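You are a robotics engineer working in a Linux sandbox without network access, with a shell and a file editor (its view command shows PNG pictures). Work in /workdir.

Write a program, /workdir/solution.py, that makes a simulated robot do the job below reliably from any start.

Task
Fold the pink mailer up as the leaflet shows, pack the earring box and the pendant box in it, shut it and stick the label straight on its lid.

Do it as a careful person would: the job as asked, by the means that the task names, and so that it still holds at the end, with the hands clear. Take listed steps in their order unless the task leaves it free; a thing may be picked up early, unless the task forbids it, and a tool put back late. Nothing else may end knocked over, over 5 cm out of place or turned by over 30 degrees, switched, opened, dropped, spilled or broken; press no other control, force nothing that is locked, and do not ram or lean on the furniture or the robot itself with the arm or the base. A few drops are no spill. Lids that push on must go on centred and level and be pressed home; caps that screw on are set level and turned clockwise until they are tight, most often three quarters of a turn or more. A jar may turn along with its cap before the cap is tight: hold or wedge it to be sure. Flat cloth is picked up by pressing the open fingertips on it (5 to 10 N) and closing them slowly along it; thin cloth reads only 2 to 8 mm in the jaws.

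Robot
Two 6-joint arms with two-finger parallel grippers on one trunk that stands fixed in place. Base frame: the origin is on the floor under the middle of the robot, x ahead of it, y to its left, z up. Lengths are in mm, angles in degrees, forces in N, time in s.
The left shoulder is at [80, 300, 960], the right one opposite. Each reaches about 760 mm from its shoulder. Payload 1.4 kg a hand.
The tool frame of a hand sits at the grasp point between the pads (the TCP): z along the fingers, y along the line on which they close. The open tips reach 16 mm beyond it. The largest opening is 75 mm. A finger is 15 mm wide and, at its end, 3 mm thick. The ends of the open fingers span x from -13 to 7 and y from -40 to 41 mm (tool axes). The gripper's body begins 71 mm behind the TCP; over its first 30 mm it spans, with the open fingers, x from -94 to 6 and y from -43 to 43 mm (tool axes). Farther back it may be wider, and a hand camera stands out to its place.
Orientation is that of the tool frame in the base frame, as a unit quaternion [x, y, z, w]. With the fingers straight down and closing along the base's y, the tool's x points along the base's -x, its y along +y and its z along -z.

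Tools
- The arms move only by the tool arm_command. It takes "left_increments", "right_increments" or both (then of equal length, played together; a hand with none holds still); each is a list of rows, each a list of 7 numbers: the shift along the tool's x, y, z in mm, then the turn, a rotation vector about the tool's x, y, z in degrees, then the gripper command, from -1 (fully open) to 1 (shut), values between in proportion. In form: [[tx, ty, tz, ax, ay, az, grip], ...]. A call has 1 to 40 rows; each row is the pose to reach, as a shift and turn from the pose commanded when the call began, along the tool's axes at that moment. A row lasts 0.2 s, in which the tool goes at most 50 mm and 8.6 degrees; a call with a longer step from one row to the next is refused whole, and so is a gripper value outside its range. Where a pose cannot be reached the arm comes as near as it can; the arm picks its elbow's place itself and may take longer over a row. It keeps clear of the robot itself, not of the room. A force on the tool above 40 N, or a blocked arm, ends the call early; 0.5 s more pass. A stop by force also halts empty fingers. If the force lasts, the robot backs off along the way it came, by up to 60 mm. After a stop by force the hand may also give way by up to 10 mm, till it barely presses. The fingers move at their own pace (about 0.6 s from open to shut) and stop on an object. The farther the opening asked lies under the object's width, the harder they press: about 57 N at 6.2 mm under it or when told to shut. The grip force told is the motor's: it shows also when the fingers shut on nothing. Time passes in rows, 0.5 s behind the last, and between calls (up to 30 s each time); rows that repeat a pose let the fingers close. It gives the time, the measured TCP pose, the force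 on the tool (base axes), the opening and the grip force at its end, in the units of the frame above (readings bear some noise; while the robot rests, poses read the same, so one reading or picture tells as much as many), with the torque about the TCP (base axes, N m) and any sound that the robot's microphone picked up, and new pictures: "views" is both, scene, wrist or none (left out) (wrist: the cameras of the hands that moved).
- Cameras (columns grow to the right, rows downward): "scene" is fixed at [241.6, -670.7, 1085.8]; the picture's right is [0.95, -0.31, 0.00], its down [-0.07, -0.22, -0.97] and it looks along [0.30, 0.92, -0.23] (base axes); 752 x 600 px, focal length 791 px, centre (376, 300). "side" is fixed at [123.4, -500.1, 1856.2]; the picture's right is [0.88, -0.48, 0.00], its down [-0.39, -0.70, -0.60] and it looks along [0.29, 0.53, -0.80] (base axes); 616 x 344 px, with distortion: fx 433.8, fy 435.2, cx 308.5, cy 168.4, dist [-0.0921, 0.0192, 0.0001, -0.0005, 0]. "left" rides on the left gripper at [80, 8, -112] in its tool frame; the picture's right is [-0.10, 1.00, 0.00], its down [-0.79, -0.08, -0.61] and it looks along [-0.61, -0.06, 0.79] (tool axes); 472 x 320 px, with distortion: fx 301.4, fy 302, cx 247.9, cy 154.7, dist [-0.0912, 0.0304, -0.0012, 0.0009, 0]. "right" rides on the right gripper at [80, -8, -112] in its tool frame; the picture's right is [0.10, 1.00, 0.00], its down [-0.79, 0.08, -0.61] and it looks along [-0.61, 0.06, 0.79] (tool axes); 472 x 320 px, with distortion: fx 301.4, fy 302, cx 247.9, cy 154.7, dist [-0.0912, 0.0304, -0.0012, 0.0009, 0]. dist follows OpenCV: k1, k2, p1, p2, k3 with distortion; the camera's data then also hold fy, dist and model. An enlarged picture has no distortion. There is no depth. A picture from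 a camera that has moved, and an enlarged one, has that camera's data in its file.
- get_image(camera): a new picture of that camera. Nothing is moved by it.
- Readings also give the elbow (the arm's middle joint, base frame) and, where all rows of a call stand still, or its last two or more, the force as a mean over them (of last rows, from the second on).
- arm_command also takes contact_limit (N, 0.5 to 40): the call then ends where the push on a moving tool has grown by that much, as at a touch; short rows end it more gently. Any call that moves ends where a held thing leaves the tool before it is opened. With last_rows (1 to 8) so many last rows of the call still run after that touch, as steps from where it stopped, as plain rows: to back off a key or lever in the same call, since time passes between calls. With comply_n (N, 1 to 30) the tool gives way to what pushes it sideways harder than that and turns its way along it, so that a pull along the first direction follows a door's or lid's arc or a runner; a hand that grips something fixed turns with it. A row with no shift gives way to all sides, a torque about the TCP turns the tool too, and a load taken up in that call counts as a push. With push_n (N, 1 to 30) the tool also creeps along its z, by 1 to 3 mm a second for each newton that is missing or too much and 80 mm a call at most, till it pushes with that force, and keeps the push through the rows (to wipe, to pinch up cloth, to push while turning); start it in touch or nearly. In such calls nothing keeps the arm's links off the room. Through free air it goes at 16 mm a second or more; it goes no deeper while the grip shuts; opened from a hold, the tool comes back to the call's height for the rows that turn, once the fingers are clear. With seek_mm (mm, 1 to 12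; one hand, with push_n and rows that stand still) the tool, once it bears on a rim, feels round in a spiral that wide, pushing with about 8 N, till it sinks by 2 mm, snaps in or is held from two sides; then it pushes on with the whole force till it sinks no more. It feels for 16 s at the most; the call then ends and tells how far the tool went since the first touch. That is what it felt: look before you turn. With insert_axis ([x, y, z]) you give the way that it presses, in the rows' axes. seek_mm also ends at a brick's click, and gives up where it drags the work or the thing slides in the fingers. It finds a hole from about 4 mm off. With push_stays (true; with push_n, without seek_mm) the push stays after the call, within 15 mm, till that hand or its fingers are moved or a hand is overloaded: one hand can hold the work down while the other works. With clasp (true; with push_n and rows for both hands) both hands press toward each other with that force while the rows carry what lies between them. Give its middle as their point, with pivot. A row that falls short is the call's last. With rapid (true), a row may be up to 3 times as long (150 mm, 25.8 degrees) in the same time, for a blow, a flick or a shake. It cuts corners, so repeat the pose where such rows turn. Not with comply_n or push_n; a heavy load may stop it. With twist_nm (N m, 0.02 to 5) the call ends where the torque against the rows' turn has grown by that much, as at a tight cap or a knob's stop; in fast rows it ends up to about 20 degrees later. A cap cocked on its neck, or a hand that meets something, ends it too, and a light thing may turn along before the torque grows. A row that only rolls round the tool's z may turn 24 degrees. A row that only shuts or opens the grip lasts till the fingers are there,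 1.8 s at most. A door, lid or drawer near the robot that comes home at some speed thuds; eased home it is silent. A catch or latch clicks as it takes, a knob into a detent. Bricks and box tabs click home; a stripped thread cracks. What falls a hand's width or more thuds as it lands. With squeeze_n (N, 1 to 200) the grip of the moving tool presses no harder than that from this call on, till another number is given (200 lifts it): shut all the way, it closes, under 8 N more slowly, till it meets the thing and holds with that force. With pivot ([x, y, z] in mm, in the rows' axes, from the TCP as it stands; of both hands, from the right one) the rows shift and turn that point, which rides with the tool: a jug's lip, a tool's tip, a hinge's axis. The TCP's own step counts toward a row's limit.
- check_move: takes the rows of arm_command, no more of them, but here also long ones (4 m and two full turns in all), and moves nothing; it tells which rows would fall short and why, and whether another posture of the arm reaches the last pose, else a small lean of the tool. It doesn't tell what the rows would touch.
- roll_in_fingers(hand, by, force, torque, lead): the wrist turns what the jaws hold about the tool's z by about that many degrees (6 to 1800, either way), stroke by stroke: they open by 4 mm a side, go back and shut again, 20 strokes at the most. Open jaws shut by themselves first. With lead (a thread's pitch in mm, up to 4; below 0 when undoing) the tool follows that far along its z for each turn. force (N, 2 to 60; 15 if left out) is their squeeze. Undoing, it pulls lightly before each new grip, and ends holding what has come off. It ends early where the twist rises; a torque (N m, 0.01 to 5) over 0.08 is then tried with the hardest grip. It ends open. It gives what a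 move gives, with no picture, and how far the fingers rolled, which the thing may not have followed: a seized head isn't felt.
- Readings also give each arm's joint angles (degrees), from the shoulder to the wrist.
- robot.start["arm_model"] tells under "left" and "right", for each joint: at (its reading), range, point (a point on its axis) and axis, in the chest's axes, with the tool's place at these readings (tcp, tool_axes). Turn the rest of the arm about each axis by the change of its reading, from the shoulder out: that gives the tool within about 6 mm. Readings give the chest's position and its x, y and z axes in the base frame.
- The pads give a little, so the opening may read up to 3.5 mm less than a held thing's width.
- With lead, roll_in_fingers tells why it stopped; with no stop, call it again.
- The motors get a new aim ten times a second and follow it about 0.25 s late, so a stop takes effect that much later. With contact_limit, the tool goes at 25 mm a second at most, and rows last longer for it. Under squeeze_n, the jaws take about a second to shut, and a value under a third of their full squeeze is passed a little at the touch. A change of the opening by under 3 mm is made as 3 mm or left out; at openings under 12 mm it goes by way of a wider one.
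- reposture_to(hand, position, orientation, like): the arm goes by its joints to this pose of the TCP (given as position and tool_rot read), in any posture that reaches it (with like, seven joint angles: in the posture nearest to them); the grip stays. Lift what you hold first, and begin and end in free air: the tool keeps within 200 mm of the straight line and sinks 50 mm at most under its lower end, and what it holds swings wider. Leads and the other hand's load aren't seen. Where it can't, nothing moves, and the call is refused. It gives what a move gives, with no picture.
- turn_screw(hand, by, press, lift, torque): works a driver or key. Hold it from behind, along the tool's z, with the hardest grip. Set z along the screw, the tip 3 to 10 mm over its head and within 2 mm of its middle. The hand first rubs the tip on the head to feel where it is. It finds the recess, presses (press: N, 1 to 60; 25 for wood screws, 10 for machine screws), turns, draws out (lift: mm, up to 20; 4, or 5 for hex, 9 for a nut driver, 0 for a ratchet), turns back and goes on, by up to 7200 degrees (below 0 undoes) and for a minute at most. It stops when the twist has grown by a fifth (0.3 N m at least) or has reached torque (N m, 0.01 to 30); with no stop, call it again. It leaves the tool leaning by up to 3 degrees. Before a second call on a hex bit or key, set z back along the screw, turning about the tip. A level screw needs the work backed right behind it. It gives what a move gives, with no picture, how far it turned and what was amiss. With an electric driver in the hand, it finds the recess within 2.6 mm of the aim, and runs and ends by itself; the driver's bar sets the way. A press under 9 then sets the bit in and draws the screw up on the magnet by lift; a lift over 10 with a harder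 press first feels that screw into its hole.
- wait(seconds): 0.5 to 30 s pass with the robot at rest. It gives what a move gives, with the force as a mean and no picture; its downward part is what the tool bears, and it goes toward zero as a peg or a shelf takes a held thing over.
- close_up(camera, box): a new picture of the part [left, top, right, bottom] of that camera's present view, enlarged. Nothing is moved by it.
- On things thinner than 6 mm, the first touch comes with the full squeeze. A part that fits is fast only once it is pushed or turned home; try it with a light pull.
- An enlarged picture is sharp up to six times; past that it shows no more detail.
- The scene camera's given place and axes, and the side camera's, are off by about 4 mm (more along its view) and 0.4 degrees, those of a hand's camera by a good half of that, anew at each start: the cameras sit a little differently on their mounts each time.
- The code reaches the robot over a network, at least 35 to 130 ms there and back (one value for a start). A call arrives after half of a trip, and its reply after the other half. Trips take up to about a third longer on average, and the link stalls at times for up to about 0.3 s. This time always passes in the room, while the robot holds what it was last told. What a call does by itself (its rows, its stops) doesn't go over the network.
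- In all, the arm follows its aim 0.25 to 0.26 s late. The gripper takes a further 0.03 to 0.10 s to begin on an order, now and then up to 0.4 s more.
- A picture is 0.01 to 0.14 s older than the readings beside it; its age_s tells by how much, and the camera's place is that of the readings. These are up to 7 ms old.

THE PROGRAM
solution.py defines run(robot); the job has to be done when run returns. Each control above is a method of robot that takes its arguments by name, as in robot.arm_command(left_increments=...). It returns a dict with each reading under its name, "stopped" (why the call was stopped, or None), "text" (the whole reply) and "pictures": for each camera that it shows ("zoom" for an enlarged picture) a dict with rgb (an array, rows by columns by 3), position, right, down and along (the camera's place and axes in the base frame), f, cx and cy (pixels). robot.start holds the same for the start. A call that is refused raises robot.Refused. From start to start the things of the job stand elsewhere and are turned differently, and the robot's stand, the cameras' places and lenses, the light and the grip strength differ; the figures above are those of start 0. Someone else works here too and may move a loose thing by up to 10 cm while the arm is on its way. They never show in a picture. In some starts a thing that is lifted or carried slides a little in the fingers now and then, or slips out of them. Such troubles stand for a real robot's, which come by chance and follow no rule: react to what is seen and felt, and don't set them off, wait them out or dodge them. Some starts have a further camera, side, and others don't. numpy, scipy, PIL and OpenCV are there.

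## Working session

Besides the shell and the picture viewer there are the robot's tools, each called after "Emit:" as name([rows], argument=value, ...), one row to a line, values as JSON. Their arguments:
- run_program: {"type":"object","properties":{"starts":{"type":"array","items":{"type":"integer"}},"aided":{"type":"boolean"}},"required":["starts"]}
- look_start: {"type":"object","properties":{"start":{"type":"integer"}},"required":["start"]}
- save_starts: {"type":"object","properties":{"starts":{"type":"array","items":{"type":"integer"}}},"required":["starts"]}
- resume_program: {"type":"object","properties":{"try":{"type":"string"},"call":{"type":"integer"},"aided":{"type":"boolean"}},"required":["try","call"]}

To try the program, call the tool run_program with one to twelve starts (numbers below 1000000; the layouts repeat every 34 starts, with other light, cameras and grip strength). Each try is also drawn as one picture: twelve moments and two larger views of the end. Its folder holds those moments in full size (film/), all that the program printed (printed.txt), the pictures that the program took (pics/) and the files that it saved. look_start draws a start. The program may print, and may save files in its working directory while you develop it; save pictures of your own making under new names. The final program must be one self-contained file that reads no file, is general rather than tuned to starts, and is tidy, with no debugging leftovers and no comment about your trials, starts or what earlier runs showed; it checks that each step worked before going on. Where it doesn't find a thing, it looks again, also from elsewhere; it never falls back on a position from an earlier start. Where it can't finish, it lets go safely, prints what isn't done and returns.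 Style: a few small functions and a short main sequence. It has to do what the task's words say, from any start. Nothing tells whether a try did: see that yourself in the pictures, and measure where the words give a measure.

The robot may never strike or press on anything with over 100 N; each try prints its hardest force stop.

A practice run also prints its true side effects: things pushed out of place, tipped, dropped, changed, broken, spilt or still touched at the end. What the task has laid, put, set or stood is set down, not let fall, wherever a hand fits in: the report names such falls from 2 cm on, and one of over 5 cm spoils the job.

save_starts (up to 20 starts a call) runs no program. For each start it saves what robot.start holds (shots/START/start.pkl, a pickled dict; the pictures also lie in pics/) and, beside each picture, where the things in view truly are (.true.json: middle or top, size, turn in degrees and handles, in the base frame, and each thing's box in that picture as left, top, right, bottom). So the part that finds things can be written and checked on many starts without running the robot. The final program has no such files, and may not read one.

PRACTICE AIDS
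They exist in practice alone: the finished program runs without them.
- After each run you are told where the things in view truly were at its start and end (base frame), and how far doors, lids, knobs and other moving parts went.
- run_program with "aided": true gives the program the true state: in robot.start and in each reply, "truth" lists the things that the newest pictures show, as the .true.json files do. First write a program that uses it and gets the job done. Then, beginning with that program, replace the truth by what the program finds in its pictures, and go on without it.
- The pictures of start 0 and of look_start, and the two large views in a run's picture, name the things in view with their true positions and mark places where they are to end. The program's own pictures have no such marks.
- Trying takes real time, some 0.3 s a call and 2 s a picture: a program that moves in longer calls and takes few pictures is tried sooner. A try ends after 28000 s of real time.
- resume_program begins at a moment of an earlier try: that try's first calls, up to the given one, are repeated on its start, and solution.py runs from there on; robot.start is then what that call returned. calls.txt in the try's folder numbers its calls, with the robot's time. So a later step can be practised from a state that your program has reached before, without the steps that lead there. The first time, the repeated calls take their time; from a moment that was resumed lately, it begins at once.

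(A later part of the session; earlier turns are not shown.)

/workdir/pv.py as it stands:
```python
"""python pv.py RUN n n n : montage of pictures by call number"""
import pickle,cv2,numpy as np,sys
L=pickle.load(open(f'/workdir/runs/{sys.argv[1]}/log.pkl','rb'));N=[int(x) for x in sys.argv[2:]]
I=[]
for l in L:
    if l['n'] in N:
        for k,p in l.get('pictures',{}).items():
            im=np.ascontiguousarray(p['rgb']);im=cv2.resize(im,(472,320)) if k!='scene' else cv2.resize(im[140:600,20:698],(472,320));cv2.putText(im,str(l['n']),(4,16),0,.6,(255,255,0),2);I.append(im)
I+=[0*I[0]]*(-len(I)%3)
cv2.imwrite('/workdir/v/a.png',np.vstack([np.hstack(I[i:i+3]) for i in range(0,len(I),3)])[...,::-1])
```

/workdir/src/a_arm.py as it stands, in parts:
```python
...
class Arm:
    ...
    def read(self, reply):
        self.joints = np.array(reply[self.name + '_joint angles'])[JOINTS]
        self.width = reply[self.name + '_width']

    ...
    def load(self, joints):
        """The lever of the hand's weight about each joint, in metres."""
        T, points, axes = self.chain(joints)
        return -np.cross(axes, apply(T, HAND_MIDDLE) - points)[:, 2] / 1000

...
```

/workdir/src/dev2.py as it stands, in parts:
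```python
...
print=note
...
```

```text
truly, at the end (base frame, mm): pink mailer middle [397.0, 7.0, 741.0], turned -96.0 degrees; earring box middle [396.0, 42.0, 751.0], turned -6.0 degrees; pendant box middle [393.0, -24.0, 751.0], turned -96.0 degrees; label middle [394.0, -17.0, 798.0], turned -96.0 degrees; pink mailer right wall top middle [389.0, -71.0, 799.0], turned to 88.4 degrees (shut 90.0, open 0.0); pink mailer left wall top middle [405.0, 86.0, 799.0], turned to 88.3 degrees (shut 90.0, open 0.0); pink mailer left front ear middle [376.0, 88.0, 769.0], turned to 89.4 degrees (shut 90.0, open 0.0); label stand middle [472.0, -286.0, 771.0], turned -112.0 degrees; pink mailer right outer wall middle [389.0, -73.0, 770.0], turned to 89.5 degrees (shut 90.0, open 0.0); pink mailer right inner wall middle [390.0, -68.0, 771.0], turned to 90.8 degrees (shut 90.0, open 0.0); pink mailer right lid wing middle [390.0, -65.0, 775.0], turned to 90.8 degrees (shut 90.0, open 0.0); pink mailer left outer wall middle [405.0, 88.0, 770.0], turned to 89.5 degrees (shut 90.0, open 0.0); pink mailer left lid wing middle [404.0, 80.0, 775.0], turned to 89.0 degrees (shut 90.0, open 0.0); pink mailer left inner wall middle [405.0, 83.0, 771.0], turned to 90.9 degrees (shut 90.0, open 0.0); pink mailer right back ear middle [418.0, -74.0, 768.0], turned to 89.5 degrees (shut 90.0, open 0.0); pink mailer left back ear middle [433.0, 83.0, 768.0], turned to 89.5 degrees (shut 90.0, open 0.0)
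truly, parts that move: pink mailer right front ear turns from 90 (shut) to 0 (open) degrees: -0 at the start, -76.2 to 172.1 on the way, 89.5 at the end; pink mailer right inner wall turns from 90 (shut) to 0 (open) degrees: -0 at the start, -0.1 to 104 on the way, 90.8 at the end; pink mailer right wall top turns from 90 (shut) to 0 (open) degrees: -0 at the start, -0.1 to 101.6 on the way, 88.4 at the end; pink mailer left front ear turns from 90 (shut) to 0 (open) degrees: -0 at the start, -76.2 to 172.1 on the way, 89.4 at the end; pink mailer right outer wall turns from 90 (shut) to 0 (open) degrees: -0 at the start, -0.1 to 90.4 on the way, 89.5 at the end; pink mailer front wall turns from 90 (shut) to 0 (open) degrees: 0 at the start, 0 to 163.1 on the way, 89.3 at the end; pink mailer left wall top turns from 90 (shut) to 0 (open) degrees: -0 at the start, -0 to 100.6 on the way, 88.3 at the end; pink mailer left inner wall turns from 90 (shut) to 0 (open) degrees: -0 at the start, -0 to 105.6 on the way, 90.9 at the end
368 DONE

start 230: the program ran to its end; ended at 957 s after 374 calls; force stops 0; side effects: none; picture: runs/113_start230/film.png
truly, at the start (base frame, mm): pink mailer middle [485.0, -81.0, 741.0], turned -76.0 degrees; earring box middle [471.0, 241.0, 749.0], turned -131.0 degrees; pink mailer inside top [489.0, -80.0, 742.0], turned -76.0 degrees; pendant box middle [616.0, 203.0, 749.0], turned -37.0 degrees; label middle [456.0, -356.0, 802.0], turned -87.0 degrees; pink mailer front wall middle [407.0, -100.0, 741.0], turned to 0.0 degrees (shut 90.0, open 0.0); pink mailer right front ear middle [432.0, -197.0, 741.0], turned to -0.0 degrees (shut 90.0, open 0.0); brass spacer bead middle [475.0, 540.0,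 744.0], turned -90.0 degrees; pen finial middle [475.0, 450.0, 747.0], turned -90.0 degrees; pink mailer right outer wall middle [511.0, -188.0, 741.0], turned to -0.0 degrees (shut 90.0, open 0.0); pink mailer left front ear middle [385.0, -1.0, 741.0], turned to -0.0 degrees (shut 90.0, open 0.0); pink mailer right wall top middle [518.0, -218.0, 741.0], turned to -0.0 degrees (shut 90.0, open 0.0); pink mailer right inner wall middle [525.0, -248.0, 741.0], turned to -0.0 degrees (shut 90.0, open 0.0); brass spacer bead middle [485.0, 380.0, 744.0], turned -90.0 degrees; label stand middle [458.0, -356.0, 771.0], turned -87.0 degrees; pink mailer left outer wall middle [459.0, 26.0, 741.0], turned to -0.0 degrees (shut 90.0, open 0.0)
truly, at the end (base frame, mm): pink mailer middle [415.0, -25.0, 741.0], turned -76.0 degrees; earring box middle [407.0, 11.0, 751.0], turned -76.0 degrees; pink mailer inside top [419.0, -24.0, 742.0], turned -76.0 degrees; pendant box middle [421.0, -54.0, 751.0], turned -78.0 degrees; label middle [420.0, -47.0, 798.0], turned -76.0 degrees; pink mailer left wall top middle [396.0, 51.0, 799.0], turned to 88.8 degrees (shut 90.0, open 0.0); label stand middle [458.0, -356.0, 771.0], turned -87.0 degrees; pink mailer left outer wall middle [395.0, 54.0, 770.0], turned to 89.5 degrees (shut 90.0, open 0.0); pink mailer right wall top middle [434.0, -101.0, 799.0], turned to 88.5 degrees (shut 90.0, open 0.0); pink mailer right front ear middle [406.0, -108.0, 769.0], turned to 89.4 degrees (shut 90.0, open 0.0); pink mailer left front ear middle [368.0, 44.0, 769.0], turned to 89.4 degrees (shut 90.0, open 0.0); pink mailer left inner wall middle [396.0, 49.0, 771.0], turned to 90.5 degrees (shut 90.0, open 0.0); pink mailer left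 lid wing middle [397.0, 45.0, 775.0], turned to 90.9 degrees (shut 90.0, open 0.0); pink mailer left back ear middle [423.0, 58.0, 768.0], turned to 89.5 degrees (shut 90.0, open 0.0); pink mailer right outer wall middle [435.0, -104.0, 770.0], turned to 89.5 degrees (shut 90.0, open 0.0); pink mailer right lid wing middle [433.0, -96.0, 775.0], turned to 89.0 degrees (shut 90.0, open 0.0)
truly, parts that move: pink mailer front wall turns from 90 (shut) to 0 (open) degrees: 0 at the start, 0 to 164.4 on the way, 89.3 at the end; pink mailer right front ear turns from 90 (shut) to 0 (open) degrees: -0 at the start, -74.5 to 172.1 on the way, 89.4 at the end; pink mailer right outer wall turns from 90 (shut) to 0 (open) degrees: -0 at the start, -0 to 89.7 on the way, 89.5 at the end; pink mailer left front ear turns from 90 (shut) to 0 (open) degrees: -0 at the start, -74.5 to 172.1 on the way, 89.4 at the end; pink mailer right wall top turns from 90 (shut) to 0 (open) degrees: -0 at the start, -0 to 100.4 on the way, 88.5 at the end; pink mailer right inner wall turns from 90 (shut) to 0 (open) degrees: -0 at the start, -0 to 104.9 on the way, 90.8 at the end; pink mailer left outer wall turns from 90 (shut) to 0 (open) degrees: -0 at the start, -0.4 to 90.4 on the way, 89.5 at the end; pink mailer left inner wall turns from 90 (shut) to 0 (open) degrees: -0 at the start, -0 to 101.4 on the way, 90.5 at the end
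374 DONE

start 231: the program ran to its end; ended at 953 s after 359 calls; force stops 0; side effects: none; picture: runs/113_start231/film.png
truly, at the start (base frame, mm): pink mailer middle [403.0, 132.0, 741.0], turned -57.0 degrees; earring box middle [505.0, 365.0, 749.0], turned -135.0 degrees; pink mailer inside top [406.0, 134.0, 742.0], turned -57.0 degrees; pendant box middle [631.0, 223.0, 751.0], turned -27.0 degrees; label middle [577.0, -230.0, 802.0], turned -109.0 degrees; pink mailer left wall top middle [327.0, 251.0, 741.0], turned to -0.0 degrees (shut 90.0, open 0.0); pink mailer left inner wall middle [310.0, 277.0, 741.0], turned to -0.0 degrees (shut 90.0, open 0.0); pink mailer left outer wall middle [343.0, 225.0, 741.0], turned to -0.0 degrees (shut 90.0, open 0.0); pink mailer left front ear middle [283.0, 174.0, 741.0], turned to -0.0 degrees (shut 90.0, open 0.0); pink mailer left back ear middle [414.0, 259.0, 741.0], turned to 0.0 degrees (shut 90.0, open 0.0); pink mailer right front ear middle [391.0, 5.0, 741.0], turned to -0.0 degrees (shut 90.0, open 0.0); pink mailer front wall middle [336.0, 89.0, 741.0], turned to 0.0 degrees (shut 90.0, open 0.0); pink mailer back wall middle [470.0, 175.0, 741.0], turned to -0.0 degrees (shut 90.0, open 0.0); pink mailer left lid wing middle [487.0, 297.0, 741.0], turned to 0.0 degrees (shut 90.0, open 0.0); daisy clay bead middle [435.0, 420.0, 748.0], turned -90.0 degrees; pink mailer right outer wall middle [462.0, 39.0, 741.0], turned to 0.0 degrees (shut 90.0, open 0.0)
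truly, at the end (base frame, mm): pink mailer middle [403.0, -9.0, 741.0], turned -85.0 degrees; earring box middle [397.0, 28.0, 751.0], turned -85.0 degrees; pink mailer inside top [407.0, -9.0, 742.0], turned -85.0 degrees; pendant box middle [404.0, -37.0, 751.0], turned -87.0 degrees; label middle [405.0, -32.0, 798.0], turned -84.0 degrees; pink mailer left wall top middle [395.0, 69.0, 799.0], turned to 88.1 degrees (shut 90.0, open 0.0); pink mailer right wall top middle [410.0, -87.0, 799.0], turned to 88.5 degrees (shut 90.0, open 0.0); pink mailer right front ear middle [381.0, -90.0, 769.0], turned to 89.4 degrees (shut 90.0, open 0.0); pink mailer left front ear middle [367.0, 67.0, 769.0], turned to 89.4 degrees (shut 90.0, open 0.0); pink mailer left outer wall middle [395.0, 72.0, 770.0], turned to 89.5 degrees (shut 90.0, open 0.0); black clay slug middle [435.0, -370.0, 747.0], turned -90.0 degrees; pink mailer left inner wall middle [396.0, 67.0, 771.0], turned to 91.2 degrees (shut 90.0, open 0.0); pink mailer left lid wing middle [396.0, 63.0, 775.0], turned to 91.1 degrees (shut 90.0, open 0.0); pink mailer right outer wall middle [410.0, -90.0, 770.0], turned to 89.5 degrees (shut 90.0, open 0.0); pink mailer right lid wing middle [409.0, -82.0, 775.0], turned to 89.0 degrees (shut 90.0, open 0.0); pink mailer right inner wall middle [410.0, -85.0, 771.0], turned to 90.7 degrees (shut 90.0, open 0.0)
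truly, parts that move: pink mailer left wall top turns from 90 (shut) to 0 (open) degrees: -0 at the start, -0 to 101.2 on the way, 88.1 at the end; pink mailer left inner wall turns from 90 (shut) to 0 (open) degrees: -0 at the start, -0 to 102.5 on the way, 91.2 at the end; pink mailer left outer wall turns from 90 (shut) to 0 (open) degrees: -0 at the start, -0.2 to 90.3 on the way, 89.5 at the end; pink mailer left front ear turns from 90 (shut) to 0 (open) degrees: -0 at the start, -75.6 to 172.1 on the way, 89.4 at the end; pink mailer left back ear turns from 90 (shut) to 0 (open) degrees: 0 at the start, 0 to 172 on the way, 89.5 at the end; pink mailer right front ear turns from 90 (shut) to 0 (open) degrees: -0 at the start, -75.6 to 172.1 on the way, 89.4 at the end; pink mailer front wall turns from 90 (shut) to 0 (open) degrees: 0 at the start, 0 to 162.9 on the way, 89.3 at the end; pink mailer back wall turns from 90 (shut) to 0 (open) degrees: -0 at the start, -1.2 to 92.2 on the way, 91.1 at the end
359 DONE

start 232: the program ran to its end; ended at 150 s after 83 calls; force stops 0; side effects: none; picture: runs/113_start232/film.png
truly, at the start (base frame, mm): pink mailer middle [392.0, -101.0, 741.0], turned -83.0 degrees; earring box middle [623.0, 63.0, 749.0], turned 89.0 degrees; pink mailer inside top [396.0, -101.0, 742.0], turned -83.0 degrees; pendant box middle [550.0, 187.0, 749.0], turned 33.0 degrees; label middle [464.0, -368.0, 802.0], turned -80.0 degrees; pink mailer right front ear middle [326.0, -210.0, 741.0], turned to -0.0 degrees (shut 90.0, open 0.0); pink mailer right outer wall middle [405.0, -210.0, 741.0], turned to -0.0 degrees (shut 90.0, open 0.0); pink mailer right wall top middle [409.0, -241.0,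 741.0], turned to -0.0 degrees (shut 90.0, open 0.0); pink mailer right inner wall middle [413.0, -272.0, 741.0], turned to -0.0 degrees (shut 90.0, open 0.0); pink mailer front wall middle [313.0, -111.0, 741.0], turned to 0.0 degrees (shut 90.0, open 0.0); pen finial middle [375.0, 400.0, 747.0], turned -90.0 degrees; pink mailer right back ear middle [482.0, -192.0, 741.0], turned to 0.0 degrees (shut 90.0, open 0.0); brass spacer bead middle [375.0, 490.0, 744.0], turned -90.0 degrees; label stand middle [466.0, -367.0, 771.0], turned -80.0 degrees; pink mailer back wall middle [472.0, -92.0, 741.0], turned to -0.0 degrees (shut 90.0, open 0.0); brass spacer bead middle [385.0, 330.0, 744.0], turned -90.0 degrees
truly, at the end (base frame, mm): pink mailer middle [392.0, -101.0, 741.0], turned -83.0 degrees; earring box middle [571.0, 241.0, 749.0], turned 70.0 degrees; pink mailer inside top [396.0, -101.0, 742.0], turned -83.0 degrees; pendant box middle [567.0, 382.0, 749.0], turned 90.0 degrees; label middle [464.0, -368.0, 802.0], turned -80.0 degrees; pink mailer left inner wall middle [372.0, 70.0, 741.0], turned to -0.0 degrees (shut 90.0, open 0.0); pink mailer right inner wall middle [413.0, -272.0, 741.0], turned to -0.0 degrees (shut 90.0, open 0.0); pink mailer right front ear middle [326.0, -210.0, 741.0], turned to -0.0 degrees (shut 90.0, open 0.0); pink mailer left wall top middle [376.0, 39.0, 741.0], turned to -0.0 degrees (shut 90.0, open 0.0); daisy clay bead middle [385.0, 270.0, 748.0], turned -90.0 degrees; pink mailer right wall top middle [409.0, -241.0, 741.0], turned to -0.0 degrees (shut 90.0, open 0.0); label stand middle [466.0, -367.0, 771.0], turned -80.0 degrees; pink mailer right outer wall middle [405.0, -210.0, 741.0], turned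 to -0.0 degrees (shut 90.0, open 0.0); pink mailer left outer wall middle [379.0, 8.0, 741.0], turned to -0.0 degrees (shut 90.0, open 0.0); pink mailer left front ear middle [303.0, -10.0, 741.0], turned to -0.0 degrees (shut 90.0, open 0.0); white clay bead middle [455.0, 270.0, 745.0], turned -90.0 degrees
truly, parts that move: pink mailer right front ear turns from 90 (shut) to 0 (open) degrees: -0 at the start, -0 to -0 on the way, -0 at the end; pink mailer right outer wall turns from 90 (shut) to 0 (open) degrees: -0 at the start, -0 to -0 on the way, -0 at the end; pink mailer right wall top turns from 90 (shut) to 0 (open) degrees: -0 at the start, -0 to -0 on the way, -0 at the end; pink mailer right inner wall turns from 90 (shut) to 0 (open) degrees: -0 at the start, -0 to -0 on the way, -0 at the end; pink mailer front wall turns from 90 (shut) to 0 (open) degrees: 0 at the start, 0 to 0 on the way, 0 at the end; pink mailer right back ear turns from 90 (shut) to 0 (open) degrees: 0 at the start, 0 to 0 on the way, 0 at the end; pink mailer back wall turns from 90 (shut) to 0 (open) degrees: -0 at the start, -0 to -0 on the way, -0 at the end; pink mailer left inner wall turns from 90 (shut) to 0 (open) degrees: -0 at the start, -0 to -0 on the way, -0 at the end
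83 GAVE UP the mailer is not clear to see

start 233: the program ran to its end; ended at 1047 s after 398 calls; force stops 0; side effects: none; picture: runs/113_start233/film.png
truly, at the start (base frame, mm): pink mailer middle [480.0, 143.0, 741.0], turned -84.0 degrees; earring box middle [500.0, 354.0, 751.0], turned -122.0 degrees; pink mailer inside top [484.0, 144.0, 742.0], turned -84.0 degrees; pendant box middle [628.0, 347.0, 749.0], turned -169.0 degrees; label middle [713.0, -234.0, 802.0], turned -120.0 degrees; pink mailer left front ear middle [391.0, 234.0, 741.0], turned to -0.0 degrees (shut 90.0, open 0.0); pink mailer right front ear middle [413.0, 35.0, 741.0], turned to -0.0 degrees (shut 90.0, open 0.0); pink mailer front wall middle [401.0, 134.0, 741.0], turned to -0.0 degrees (shut 90.0, open 0.0); pink mailer left wall top middle [464.0, 284.0, 741.0], turned to -0.0 degrees (shut 90.0, open 0.0); pink mailer left outer wall middle [467.0, 253.0, 741.0], turned to -0.0 degrees (shut 90.0, open 0.0); pink mailer left inner wall middle [460.0, 314.0, 741.0], turned to -0.0 degrees (shut 90.0, open 0.0); pink mailer right wall top middle [496.0, 3.0, 741.0], turned to 0.0 degrees (shut 90.0, open 0.0); pink mailer right outer wall middle [492.0, 34.0, 741.0], turned to -0.0 degrees (shut 90.0, open 0.0); pink mailer right inner wall middle [499.0, -27.0, 741.0], turned to 0.0 degrees (shut 90.0, open 0.0); pink mailer left back ear middle [546.0, 252.0, 741.0], turned to 0.0 degrees (shut 90.0, open 0.0); pink mailer back wall middle [559.0, 152.0, 741.0], turned to 0.0 degrees (shut 90.0, open 0.0)
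truly, at the end (base frame, mm): pink mailer middle [487.0, 41.0, 741.0], turned -63.0 degrees; earring box middle [468.0, 71.0, 751.0], turned -63.0 degrees; pink mailer inside top [490.0, 42.0, 742.0], turned -63.0 degrees; pendant box middle [499.0, 13.0, 751.0], turned -64.0 degrees; label middle [498.0, 18.0, 798.0], turned -62.0 degrees; pink mailer left wall top middle [450.0, 110.0, 799.0], turned to 86.1 degrees (shut 90.0, open 0.0); pink mailer left outer wall middle [449.0, 112.0, 770.0], turned to 89.5 degrees (shut 90.0, open 0.0); pink mailer left back ear middle [476.0, 123.0, 768.0], turned to 89.5 degrees (shut 90.0, open 0.0); pink mailer left lid wing middle [453.0, 105.0, 775.0], turned to 89.0 degrees (shut 90.0, open 0.0); pink mailer left inner wall middle [452.0, 108.0, 771.0], turned to 93.2 degrees (shut 90.0, open 0.0); pink mailer right front ear middle [497.0, -43.0, 769.0], turned to 89.4 degrees (shut 90.0, open 0.0); pink mailer left front ear middle [425.0, 97.0, 769.0], turned to 89.4 degrees (shut 90.0, open 0.0); pink mailer right wall top middle [523.0, -29.0, 799.0], turned to 90.7 degrees (shut 90.0, open 0.0); daisy clay bead middle [535.0, 420.0, 748.0], turned -90.0 degrees; pink mailer right outer wall middle [524.0, -31.0, 770.0], turned to 89.5 degrees (shut 90.0, open 0.0); pink mailer right lid wing middle [520.0, -24.0, 775.0], turned to 89.0 degrees (shut 90.0, open 0.0)
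truly, parts that move: pink mailer left front ear turns from 90 (shut) to 0 (open) degrees: -0 at the start, -75.5 to 172.1 on the way, 89.4 at the end; pink mailer right front ear turns from 90 (shut) to 0 (open) degrees: -0 at the start, -75.5 to 172.1 on the way, 89.4 at the end; pink mailer front wall turns from 90 (shut) to 0 (open) degrees: -0 at the start, -0 to 162.8 on the way, 89.4 at the end; pink mailer left wall top turns from 90 (shut) to 0 (open) degrees: -0 at the start, -0.1 to 100.3 on the way, 86.1 at the end; pink mailer left outer wall turns from 90 (shut) to 0 (open) degrees: -0 at the start, -0.3 to 90.3 on the way, 89.5 at the end; pink mailer left inner wall turns from 90 (shut) to 0 (open) degrees: -0 at the start, -0 to 105.3 on the way, 93.2 at the end; pink mailer right wall top turns from 90 (shut) to 0 (open) degrees: 0 at the start, 0 to 101.3 on the way, 90.7 at the end; pink mailer right outer wall turns from 90 (shut) to 0 (open) degrees: -0 at the start, -0.1 to 89.7 on the way, 89.5 at the end
398 DONE

start 204: the program ran to its end; ended at 950 s after 363 calls; force stops 0; side effects: none; picture: runs/113_start204/film.png
truly, at the start (base frame, mm): pink mailer middle [469.0, 100.0, 741.0], turned -128.0 degrees; earring box middle [446.0, 298.0, 749.0], turned 168.0 degrees; pink mailer inside top [473.0, 98.0, 742.0], turned -128.0 degrees; pendant box middle [551.0, 358.0, 749.0], turned -48.0 degrees; label middle [582.0, -185.0, 802.0], turned -103.0 degrees; pink mailer right inner wall middle [363.0, -35.0, 741.0], turned to -0.0 degrees (shut 90.0, open 0.0); pink mailer right wall top middle [382.0, -11.0, 741.0], turned to -0.0 degrees (shut 90.0, open 0.0); pink mailer right front ear middle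 [346.0, 70.0, 741.0], turned to -0.0 degrees (shut 90.0, open 0.0); pink mailer right outer wall middle [401.0, 14.0, 741.0], turned to -0.0 degrees (shut 90.0, open 0.0); pink mailer right back ear middle [468.0, -27.0, 741.0], turned to 0.0 degrees (shut 90.0, open 0.0); pink mailer front wall middle [407.0, 150.0, 741.0], turned to 0.0 degrees (shut 90.0, open 0.0); pink mailer left front ear middle [470.0, 228.0, 741.0], turned to -0.0 degrees (shut 90.0, open 0.0); pink mailer right lid wing middle [537.0, -73.0, 741.0], turned to 0.0 degrees (shut 90.0, open 0.0); pink mailer back wall middle [532.0, 51.0, 741.0], turned to -0.0 degrees (shut 90.0, open 0.0); pink mailer left outer wall middle [538.0, 187.0, 741.0], turned to -0.0 degrees (shut 90.0, open 0.0); pink mailer left wall top middle [557.0, 211.0, 741.0], turned to -0.0 degrees (shut 90.0, open 0.0)
truly, at the end (base frame, mm): pink mailer middle [417.0, 28.0, 741.0], turned -80.0 degrees; earring box middle [410.0, 66.0, 751.0], turned 101.0 degrees; pink mailer inside top [420.0, 28.0, 742.0], turned -80.0 degrees; pendant box middle [426.0, 0.0, 751.0], turned -82.0 degrees; label middle [420.0, 2.0, 798.0], turned -80.0 degrees; pink mailer left wall top middle [403.0, 105.0, 799.0], turned to 89.0 degrees (shut 90.0, open 0.0); pink mailer right wall top middle [430.0, -50.0, 799.0], turned to 89.1 degrees (shut 90.0, open 0.0); pink mailer left front ear middle [374.0, 100.0, 769.0], turned to 89.4 degrees (shut 90.0, open 0.0); pink mailer left outer wall middle [402.0, 108.0, 770.0], turned to 89.5 degrees (shut 90.0, open 0.0); pink mailer right front ear middle [402.0, -55.0, 769.0], turned to 89.4 degrees (shut 90.0, open 0.0); pink mailer left inner wall middle [403.0, 102.0, 771.0],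 turned to 90.3 degrees (shut 90.0, open 0.0); pink mailer left lid wing middle [404.0, 99.0, 775.0], turned to 90.7 degrees (shut 90.0, open 0.0); pink mailer left back ear middle [431.0, 110.0, 768.0], turned to 89.5 degrees (shut 90.0, open 0.0); pink mailer right outer wall middle [431.0, -52.0, 770.0], turned to 89.5 degrees (shut 90.0, open 0.0); pink mailer right lid wing middle [429.0, -44.0, 775.0], turned to 89.0 degrees (shut 90.0, open 0.0); pink mailer right inner wall middle [430.0, -47.0, 771.0], turned to 90.1 degrees (shut 90.0, open 0.0)
truly, parts that move: pink mailer right inner wall turns from 90 (shut) to 0 (open) degrees: -0 at the start, -0 to 105.7 on the way, 90.1 at the end; pink mailer right wall top turns from 90 (shut) to 0 (open) degrees: -0 at the start, -0 to 100.3 on the way, 89.1 at the end; pink mailer right front ear turns from 90 (shut) to 0 (open) degrees: -0 at the start, -77.8 to 172.1 on the way, 89.4 at the end; pink mailer right outer wall turns from 90 (shut) to 0 (open) degrees: -0 at the start, -0.1 to 89.7 on the way, 89.5 at the end; pink mailer right back ear turns from 90 (shut) to 0 (open) degrees: 0 at the start, -0.2 to 172 on the way, 89.5 at the end; pink mailer front wall turns from 90 (shut) to 0 (open) degrees: 0 at the start, 0 to 163.6 on the way, 89.4 at the end; pink mailer left front ear turns from 90 (shut) to 0 (open) degrees: -0 at the start, -77.8 to 172.1 on the way, 89.4 at the end; pink mailer right lid wing turns from 90 (shut) to 0 (open) degrees: 0 at the start, 0 to 172.1 on the way, 89 at the end
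363 DONE

start 207: the program ran to its end; ended at 964 s after 375 calls; force stops 0; side effects: none; picture: runs/113_start207/film.png
truly, at the start (base frame, mm): pink mailer middle [428.0, -49.0, 741.0], turned 23.0 degrees; earring box middle [516.0, 227.0, 749.0], turned 13.0 degrees; pink mailer inside top [427.0, -45.0, 742.0], turned 23.0 degrees; pendant box middle [652.0, 167.0, 749.0], turned -1.0 degrees; label middle [373.0, -309.0, 802.0], turned -104.0 degrees; pink mailer left wall top middle [298.0, -103.0, 741.0], turned to -0.0 degrees (shut 90.0, open 0.0); pink mailer left outer wall middle [327.0, -91.0, 741.0], turned to -0.0 degrees (shut 90.0, open 0.0); pink mailer left inner wall middle [270.0, -115.0, 741.0], turned to -0.0 degrees (shut 90.0, open 0.0); pink mailer left front ear middle [366.0, -160.0, 741.0], turned to -0.0 degrees (shut 90.0, open 0.0); brass spacer bead middle [425.0, 540.0, 744.0], turned -90.0 degrees; pink mailer left back ear middle [305.0, -15.0, 741.0], turned to 0.0 degrees (shut 90.0, open 0.0); pen finial middle [425.0, 450.0, 747.0], turned -90.0 degrees; pink mailer front wall middle [459.0, -122.0, 741.0], turned to 0.0 degrees (shut 90.0, open 0.0); pink mailer back wall middle [398.0, 25.0, 741.0], turned to -0.0 degrees (shut 90.0, open 0.0); pink mailer left lid wing middle [280.0, 63.0, 741.0], turned to 0.0 degrees (shut 90.0, open 0.0); brass spacer bead middle [435.0, 380.0, 744.0], turned -90.0 degrees
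truly, at the end (base frame, mm): pink mailer middle [356.0, 15.0, 741.0], turned -93.0 degrees; earring box middle [359.0, 52.0, 751.0], turned 87.0 degrees; pink mailer inside top [360.0, 14.0, 742.0], turned -93.0 degrees; pendant box middle [358.0, -15.0, 751.0], turned 85.0 degrees; label middle [356.0, -10.0, 798.0], turned -93.0 degrees; label stand middle [375.0, -309.0, 771.0], turned -104.0 degrees; pink mailer right wall top middle [352.0, -64.0, 799.0], turned to 88.5 degrees (shut 90.0, open 0.0); pink mailer left wall top middle [359.0, 93.0, 799.0], turned to 88.9 degrees (shut 90.0, open 0.0); daisy clay bead middle [435.0, 320.0, 748.0], turned -90.0 degrees; pink mailer left front ear middle [330.0, 94.0, 769.0], turned to 89.4 degrees (shut 90.0, open 0.0); pink mailer left outer wall middle [359.0, 96.0, 770.0], turned to 89.5 degrees (shut 90.0, open 0.0); pink mailer right front ear middle [323.0, -63.0, 769.0], turned to 89.4 degrees (shut 90.0, open 0.0); pink mailer right outer wall middle [352.0, -66.0, 770.0], turned to 89.5 degrees (shut 90.0, open 0.0); pink mailer left lid wing middle [359.0, 87.0, 775.0], turned to 89.0 degrees (shut 90.0, open 0.0); pink mailer left inner wall middle [359.0, 90.0, 771.0], turned to 90.4 degrees (shut 90.0, open 0.0); pink mailer right inner wall middle [352.0, -61.0, 771.0], turned to 90.8 degrees (shut 90.0, open 0.0)
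truly, parts that move: pink mailer left wall top turns from 90 (shut) to 0 (open) degrees: -0 at the start, -0 to 101 on the way, 88.9 at the end; pink mailer left outer wall turns from 90 (shut) to 0 (open) degrees: -0 at the start, -0.9 to 90.4 on the way, 89.5 at the end; pink mailer left inner wall turns from 90 (shut) to 0 (open) degrees: -0 at the start, -0 to 104.7 on the way, 90.4 at the end; pink mailer left front ear turns from 90 (shut) to 0 (open) degrees: -0 at the start, -80 to 172.1 on the way, 89.4 at the end; pink mailer left back ear turns from 90 (shut) to 0 (open) degrees: 0 at the start, -0.3 to 172 on the way, 89.5 at the end; pink mailer front wall turns from 90 (shut) to 0 (open) degrees: 0 at the start, 0 to 164.5 on the way, 89.3 at the end; pink mailer back wall turns from 90 (shut) to 0 (open) degrees: -0 at the start, -1.2 to 92.2 on the way, 91.1 at the end; pink mailer left lid wing turns from 90 (shut) to 0 (open) degrees: 0 at the start, 0 to 172 on the way, 89 at the end
375 DONE
```

```bash
cd /workdir; python ns.py 113 | cut -c1-330; echo; tail -12 runs/113_start232/notes.txt | cut -c1-150; echo; grep -n "stand the back wall" runs/113_start224/notes.txt | head -3; awk '/stand the back wall/{f=1} f' runs/113_start224/notes.txt | head -44 | cut -c1-170
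```

```text
== 113_start204 47 calibrated 0.92 | 363 DONE
== 113_start207 47 calibrated 0.93 | 375 DONE
== 113_start224 47 calibrated 0.96 | 224 stand the back wall up and roll a side wall: the pictures do not show it done | 235 err [0.2 -2.7 0.7] | 262 stand the back wall up and roll a side wall: the mailer is not clear to see | 288 stand the back wall up and roll a side wall: the mailer is not clear to see | 314 stand the back w
== 113_start225 47 calibrated 0.93 | 352 DONE
== 113_start226 47 calibrated 0.95 | 341 stopped in row 5 (right hand): the held thing left the tool; the commanded pose is now | 359 DONE
== 113_start227 47 calibrated 0.98 | 377 DONE
== 113_start228 47 calibrated 0.96 | 382 stopped in row 4 (right hand): the held thing left the tool; the commanded pose is now | 400 DONE
== 113_start229 47 calibrated 0.96 | 368 DONE
== 113_start230 47 calibrated 0.95 | 374 DONE
== 113_start231 47 calibrated 0.94 | 173 err [-1.5 2.5 0.5] | 359 DONE
== 113_start232 47 calibrated 0.97 | 83 GAVE UP the mailer is not clear to see
== 113_start233 47 calibrated 0.96 | 379 stopped in row 2 (right hand): the held thing left the tool; the commanded pose is now | 398 DONE

52 box 46.5  
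53 box 46.5  
57 fit earr 144 0  
57 aside earring box here 26.67 best 0.14 [ 575  240 -110]  
59 gripped [ 2.1 -1.6 -0.4] 
60 box 48.6  
61 box 48.6  
68 fit pink 400 421  
68 fit pink 400 421  
83 fit pink 1200 418  
83 fit pink 1200 418  
83 GAVE UP the mailer is not clear to see  

63:174 stand the back wall up and roll a side wall 0.03 [1]  
81:224 stand the back wall up and roll a side wall: the pictures do not show it done  
90:262 stand the back wall up and roll a side wall: the mailer is not clear to see  
174 stand the back wall up and roll a side wall 0.03 [1]  
184 back up  B50 lBE86 M429,25,-107
188 under [109.6  -7.1   8.9] B47 lBE89 M422,32,-110
189 roll  
192 pinched 0.9  rBE86
194 seated 0.7  
196 pinched 1.2  M421,36,-112
198 seated 0.7  
200 pinched 1.2  lBE92 rFE88
202 seated 0.7  
204 pinched 1.2  
206 seated 0.7  
208 pinched 1.2  
210 seated 1.2  
212 pinched 1.2  
214 seated 0.9  
224 fit pink 600 0  B38
224 err [ 0.2 -2.   0.7]   
224 stand the back wall up and roll a side wall: the pictures do not show it done  
235 fit pink 600 16  
235 err [ 0.2 -2.7  0.7]   
235 room here 0.44 best 0.00 of 1000  
235 slide left [ 417.   38. -112.] [ 447.   38. -112.]  
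247 fit pink 600 592  lBE89 M460,31,-112
247 fit pink 600 494  
262 fit pink 1440 1606  
262 fit pink 1250 896  
262 stand the back wall up and roll a side wall: the mailer is not clear to see  
273 fit pink 600 496  
273 fit pink 600 489  
288 fit pink 1397 1555  
288 fit pink 1213 915  
288 stand the back wall up and roll a side wall: the mailer is not clear to see  
299 fit pink 600 524  
299 fit pink 600 528  
314 fit pink 1409 1552  
314 fit pink 1417 1343  
314 stand the back wall up and roll a side wall: the mailer is not clear to see  
325 fit pink 600 560  
325 fit pink 600 481  
340 fit pink 1372 1438  
340 fit pink 1431 1343  
340 stand the back wall up and roll a side wall: the mailer is not clear to see  
340 GAVE UP stand the back wall up and roll a side wall  
```

```bash
cd /workdir && python pv.py 113_start232 66 67 68
```

```text
(no output)
```

View /workdir/v/a.png

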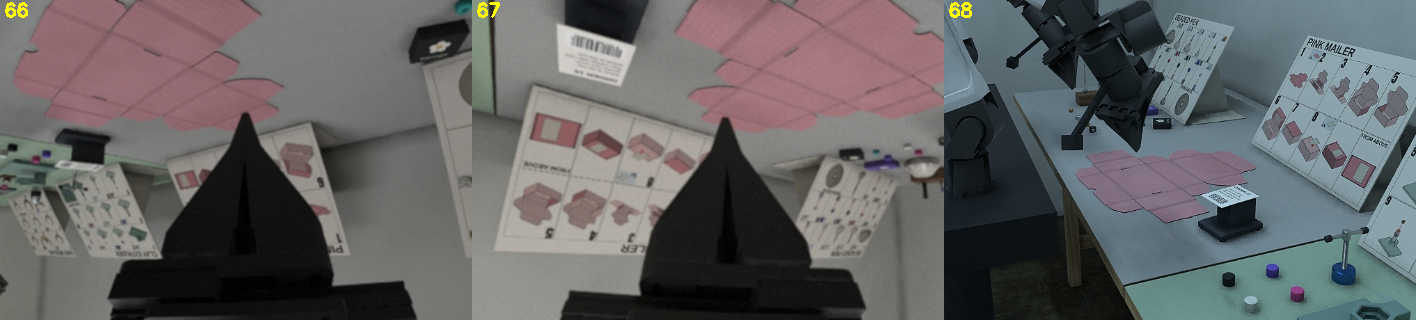

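```bash
cd /workdir && python tr.py 113_start224 174 190 | cut -c1-190; python tr.py 113_start225 0 999 | grep -n "B[3-9][0-9]" | head -4 | cut -c1-190; python tr.py 113_start224 236 244 | cut -c1-190
```

```text
174 get  
175 arm r[75.7 68.3 85.9] want[76. 70. 84.] w34.0 g0.0 f[-0.  1.  2.]  
176 arm r[78.4 72.9 11.8] want[77. 74. 15.] w1.2 g50.7 f[-0.  1.  3.]  
177 arm r[77.6 59.5 26.7] want[76. 63. 29.] w1.2 g51.1 f[ 0. -1.  2.] B45 M436,25,-109 
178 arm l[-78.8  48.2 108.4] want[-79.  47. 102.] w35.0 g0.1 f[0. 8. 1.] M440,25,-110 
179 arm l[-79.   52.   32.1] want[-80.  52.  32.] w1.2 g50.8 f[-1. -3.  1.]  
180 arm r[77.3 59.2 26.9] want[75. 61. 29.] w32.2 g0.0 f[ 2. -0.  2.]  
181 arm r[75.  38.5 98.1] want[75. 39. 97.] w32.2 g0.0 f[-0.  0. -3.]  
182 arm r[250.   13.5 150.4] want[250.  13. 150.] w0.0 g39.3 f[-3.  3. -0.]  
183 arm l[-78.5  28.3  22.5] want[-79.  27.  20.] w1.2 g50.9 f[-1. -0.  4.] B92 
184 arm l[-81.   56.9  32.6] want[-80.  47.  23.] w3.0 g1.6 f[ 1. -1. -0.] B50 lBE86 M429,25,-107 
185 arm r[221.5   9.9   8.2] want[221.  11.   8.] w0.0 g39.2 f[-0.  0.  3.] B47 lBE89 M423,32,-110 
186 arm l[-82.3  58.   29.4] want[-80.  52.  23.] w1.2 g51.1 f[1. 2. 3.] lBE79 M430,25,-103 
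187 arm r[183.8 -18.5   9.3] want[186. -20.   8.] w0.0 g39.9 f[ 2. -2.  2.]  
188 arm l[-78.4  57.5  29.6] want[-78.  52.  23.] w1.2 g51.5 f[-0.  0.  5.] lBE89 M422,32,-110 
189 arm r[38.5 16.9 38.5] want[40. 16. 38.] w44.9 g0.1 f[ 4. -1.  1.]  
190 arm l[-79.6  58.   30.6] want[-79.  52.  23.] w1.2 g50.8 f[-1. -2.  0.]  
127:173 arm l[-77.5  57.6  26.9] want[-78.  62.  29.] w1.1 g57.8 f[ 0. -0.  3.] B45 M384,16,-93 
133:179 arm r[78.3 32.2 23.2] want[81. 33. 20.] w1.1 g57.8 f[-0. -1.  5.] B92 rBE93 M379,16,-88 
134:180 arm r[78.5 34.  28.2] want[80. 28. 23.] w1.1 g57.8 f[ 1. -0. -3.] B86 M388,16,-89 
169:215 arm r[240.  -72.  149.6] want[239. -73. 150.] w0.0 g44.7 f[-1.  2.  0.] B89 
236 arm r[478.2  68.3 201.9] want[478.  69. 200.] w0.0 g38.9 f[-1. -4. -1.]  
237 arm l[-78.2  60.6  82.4] want[-78.  61.  79.] w45.8 g0.0 f[-0.  0.  2.]  
238 arm l[-79.1  58.2  10.1] want[-79.  58.  11.] w1.2 g51.3 f[-1.  0.  4.] M430,32,-113 
239 arm l[-79.9  57.8  14. ] want[-81.  55.  12.] w1.2 g52.0 f[ 1. -8.  0.] lBE89 M462,29,-113 
240 arm l[-78.   59.6  12.9] want[-79.  59.  12.] w32.2 g0.1 f[-0. -8.  2.]  
241 arm l[-80.5  49.8  91.7] want[-79.  50.  91.] w32.2 g0.0 f[ 0.  1. -3.]  
242 arm l[-196.2 -175.6  150.1] want[-196. -177.  150.] w0.0 g39.1 f[-2.  3.  0.]  
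243 arm l[-195.9 -176.5  149.4] want[-196. -177.  150.] w0.0 g38.8 f[-1.  3.  0.]  
244 arm r[250.    0.6 150.2] want[250.  -0. 150.] w0.0 g39.2 f[ 0. -0.  1.]  
```

```bash
cd /workdir && cat > sk.py <<'EOF'
"""slack grips and the cameras' greys"""
import sys,glob,pickle,re,numpy as np
for d in sorted(sum([glob.glob(f'runs/{a}_*') for a in sys.argv[1:]],[])):
    try: L=pickle.load(open(d+'/log.pkl','rb'));C=pickle.load(open(d+'/check.pkl','rb'))
    except OSError: continue
    S=[(int(a),b) for a,b in re.findall(r'(?m)^(\d+) ((?:crease|stand|fold|roll the|pack|shut the|stick|slide|aside)[a-z ]+) [\[\d]',open(d+'/notes.txt').read())];o=[];prev=None
    for l in L[1:]:
        if 'left_width' not in l: continue
        for k,h in enumerate(('left','right')):
            if prev and l['state'][k][6]==0 and prev['state'][k][6]==0 and l[h+'_grip_force']<0.4*prev[h+'_grip_force'] and l['kw'].get('squeeze_n',200)>30:
                o.append(f"{l['n']} {h[0]} w{prev[h+'_width']}>{l[h+'_width']} g{l[h+'_grip_force']} dt{l['time_s']-prev['time_s']:.1f} {[s for n,s in S if n<l['n']][-1:]}")
        prev=l
    g=C[min(C)]['cams'][2][1]
    if o or abs(np.log(g[0]/g[2]))>.13: print(d[5:],g.round(),o,flush=True)
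EOF
(python sk.py 101 106 108 > s1.txt 2>&1 & python sk.py 110 112 113 > s2.txt 2>&1; wait); cat s1.txt s2.txt | cut -c1-330
python - <<'EOF'
import pickle,numpy as np
L=pickle.load(open('/workdir/runs/113_start232/log.pkl','rb'));im=L[68]['pictures']['scene']['rgb'].astype(float)
C=pickle.load(open('/workdir/runs/113_start232/check.pkl','rb'));print(C[47]['cams'][2][1])
for n,(x,y) in dict(pink=(200,185),table=(215,235)).items():
    x,y=int(20+x*678/472),int(140+y*460/320);print(n,im[y-4:y+5,x-4:x+5].mean((0,1)).round())
EOF
```

```text
101_start40 [121. 121. 122.] ["157 r w1.0>1.0 g0.0 dt1.7 ['crease the other back ear']", "159 r w0.8>1.0 g0.0 dt2.8 ['crease the other back ear']", "165 r w0.8>1.0 g0.0 dt3.4 ['crease the other back ear']", "167 r w1.0>1.0 g0.0 dt2.8 ['crease the other back ear']", "170 r w1.0>1.0 g0.0 dt1.3 ['crease the other back ear']"]
101_start45 [111. 117. 116.] ["244 l w1.1>2.5 g1.0 dt1.0 ['stand the back wall up and roll a side wall']"]
106_start60 [149. 152. 149.] ["346 r w0.6>0.6 g0.0 dt2.9 ['stick the label on']", "349 r w0.6>0.6 g0.0 dt2.5 ['stick the label on']"]
106_start63 [149. 153. 155.] ["335 r w1.0>1.0 g0.0 dt1.5 ['fold the tuck flap']", "339 l w0.7>0.7 g0.0 dt7.7 ['slide right']", "341 l w0.7>0.7 g0.0 dt4.5 ['slide right']", "345 l w0.7>0.7 g0.0 dt2.3 ['slide right']", "349 l w0.7>0.7 g0.0 dt1.5 ['slide right']", "354 l w0.7>0.7 g0.0 dt2.3 ['shut the lid']"]
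108_start73 [150. 157. 153.] ["296 r w0.7>0.7 g0.0 dt5.9 ['fold the tuck flap']"]
108_start84 [130. 141. 155.] []
110_start70 [132. 129. 120.] ["330 r w0.8>0.8 g0.0 dt7.0 ['shut the lid']"]
110_start72 [138. 135. 132.] ["316 l w0.9>0.9 g0.0 dt2.2 ['fold the tuck flap']", "323 l w0.9>0.9 g0.0 dt2.0 ['shut the lid']"]
110_start77 [149. 161. 164.] ["316 r w9.0>0.5 g2.2 dt3.0 ['stick the label on']"]
110_start90 [130. 134. 132.] ["223 l w1.0>1.0 g0.0 dt1.2 ['stand the back wall up and roll a side wall']", "225 l w0.8>0.8 g0.0 dt1.2 ['stand the back wall up and roll a side wall']"]
112_start214 [149. 141. 135.] ["298 l w0.7>0.7 g0.0 dt5.3 ['fold a lid wing']"]
112_start216 [163. 154. 142.] []
112_start217 [175. 175. 178.] ["216 l w0.6>0.6 g0.0 dt4.2 ['slide left']"]
113_start204 [146. 151. 153.] ["60 l w46.8>47.5 g0.2 dt1.6 ['aside pendant box here']", "346 r w8.2>0.6 g1.3 dt3.1 ['stick the label on']"]
113_start224 [132. 135. 139.] ["184 l w1.2>3.0 g1.6 dt1.0 ['stand the back wall up and roll a side wall']"]
113_start227 [138. 140. 135.] ["98 r w0.9>0.9 g0.0 dt4.0 ['slide right']"]
113_start228 [130. 127. 116.] ["279 l w46.7>47.0 g0.4 dt1.6 ['pack the pendant box']"]
113_start231 [164. 162. 153.] ["357 r w0.7>0.7 g0.0 dt4.7 ['stick the label on']"]
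[129.08084 111.43587 130.28986]
pink [134. 115. 136.]
table [ 92. 111. 121.]
```

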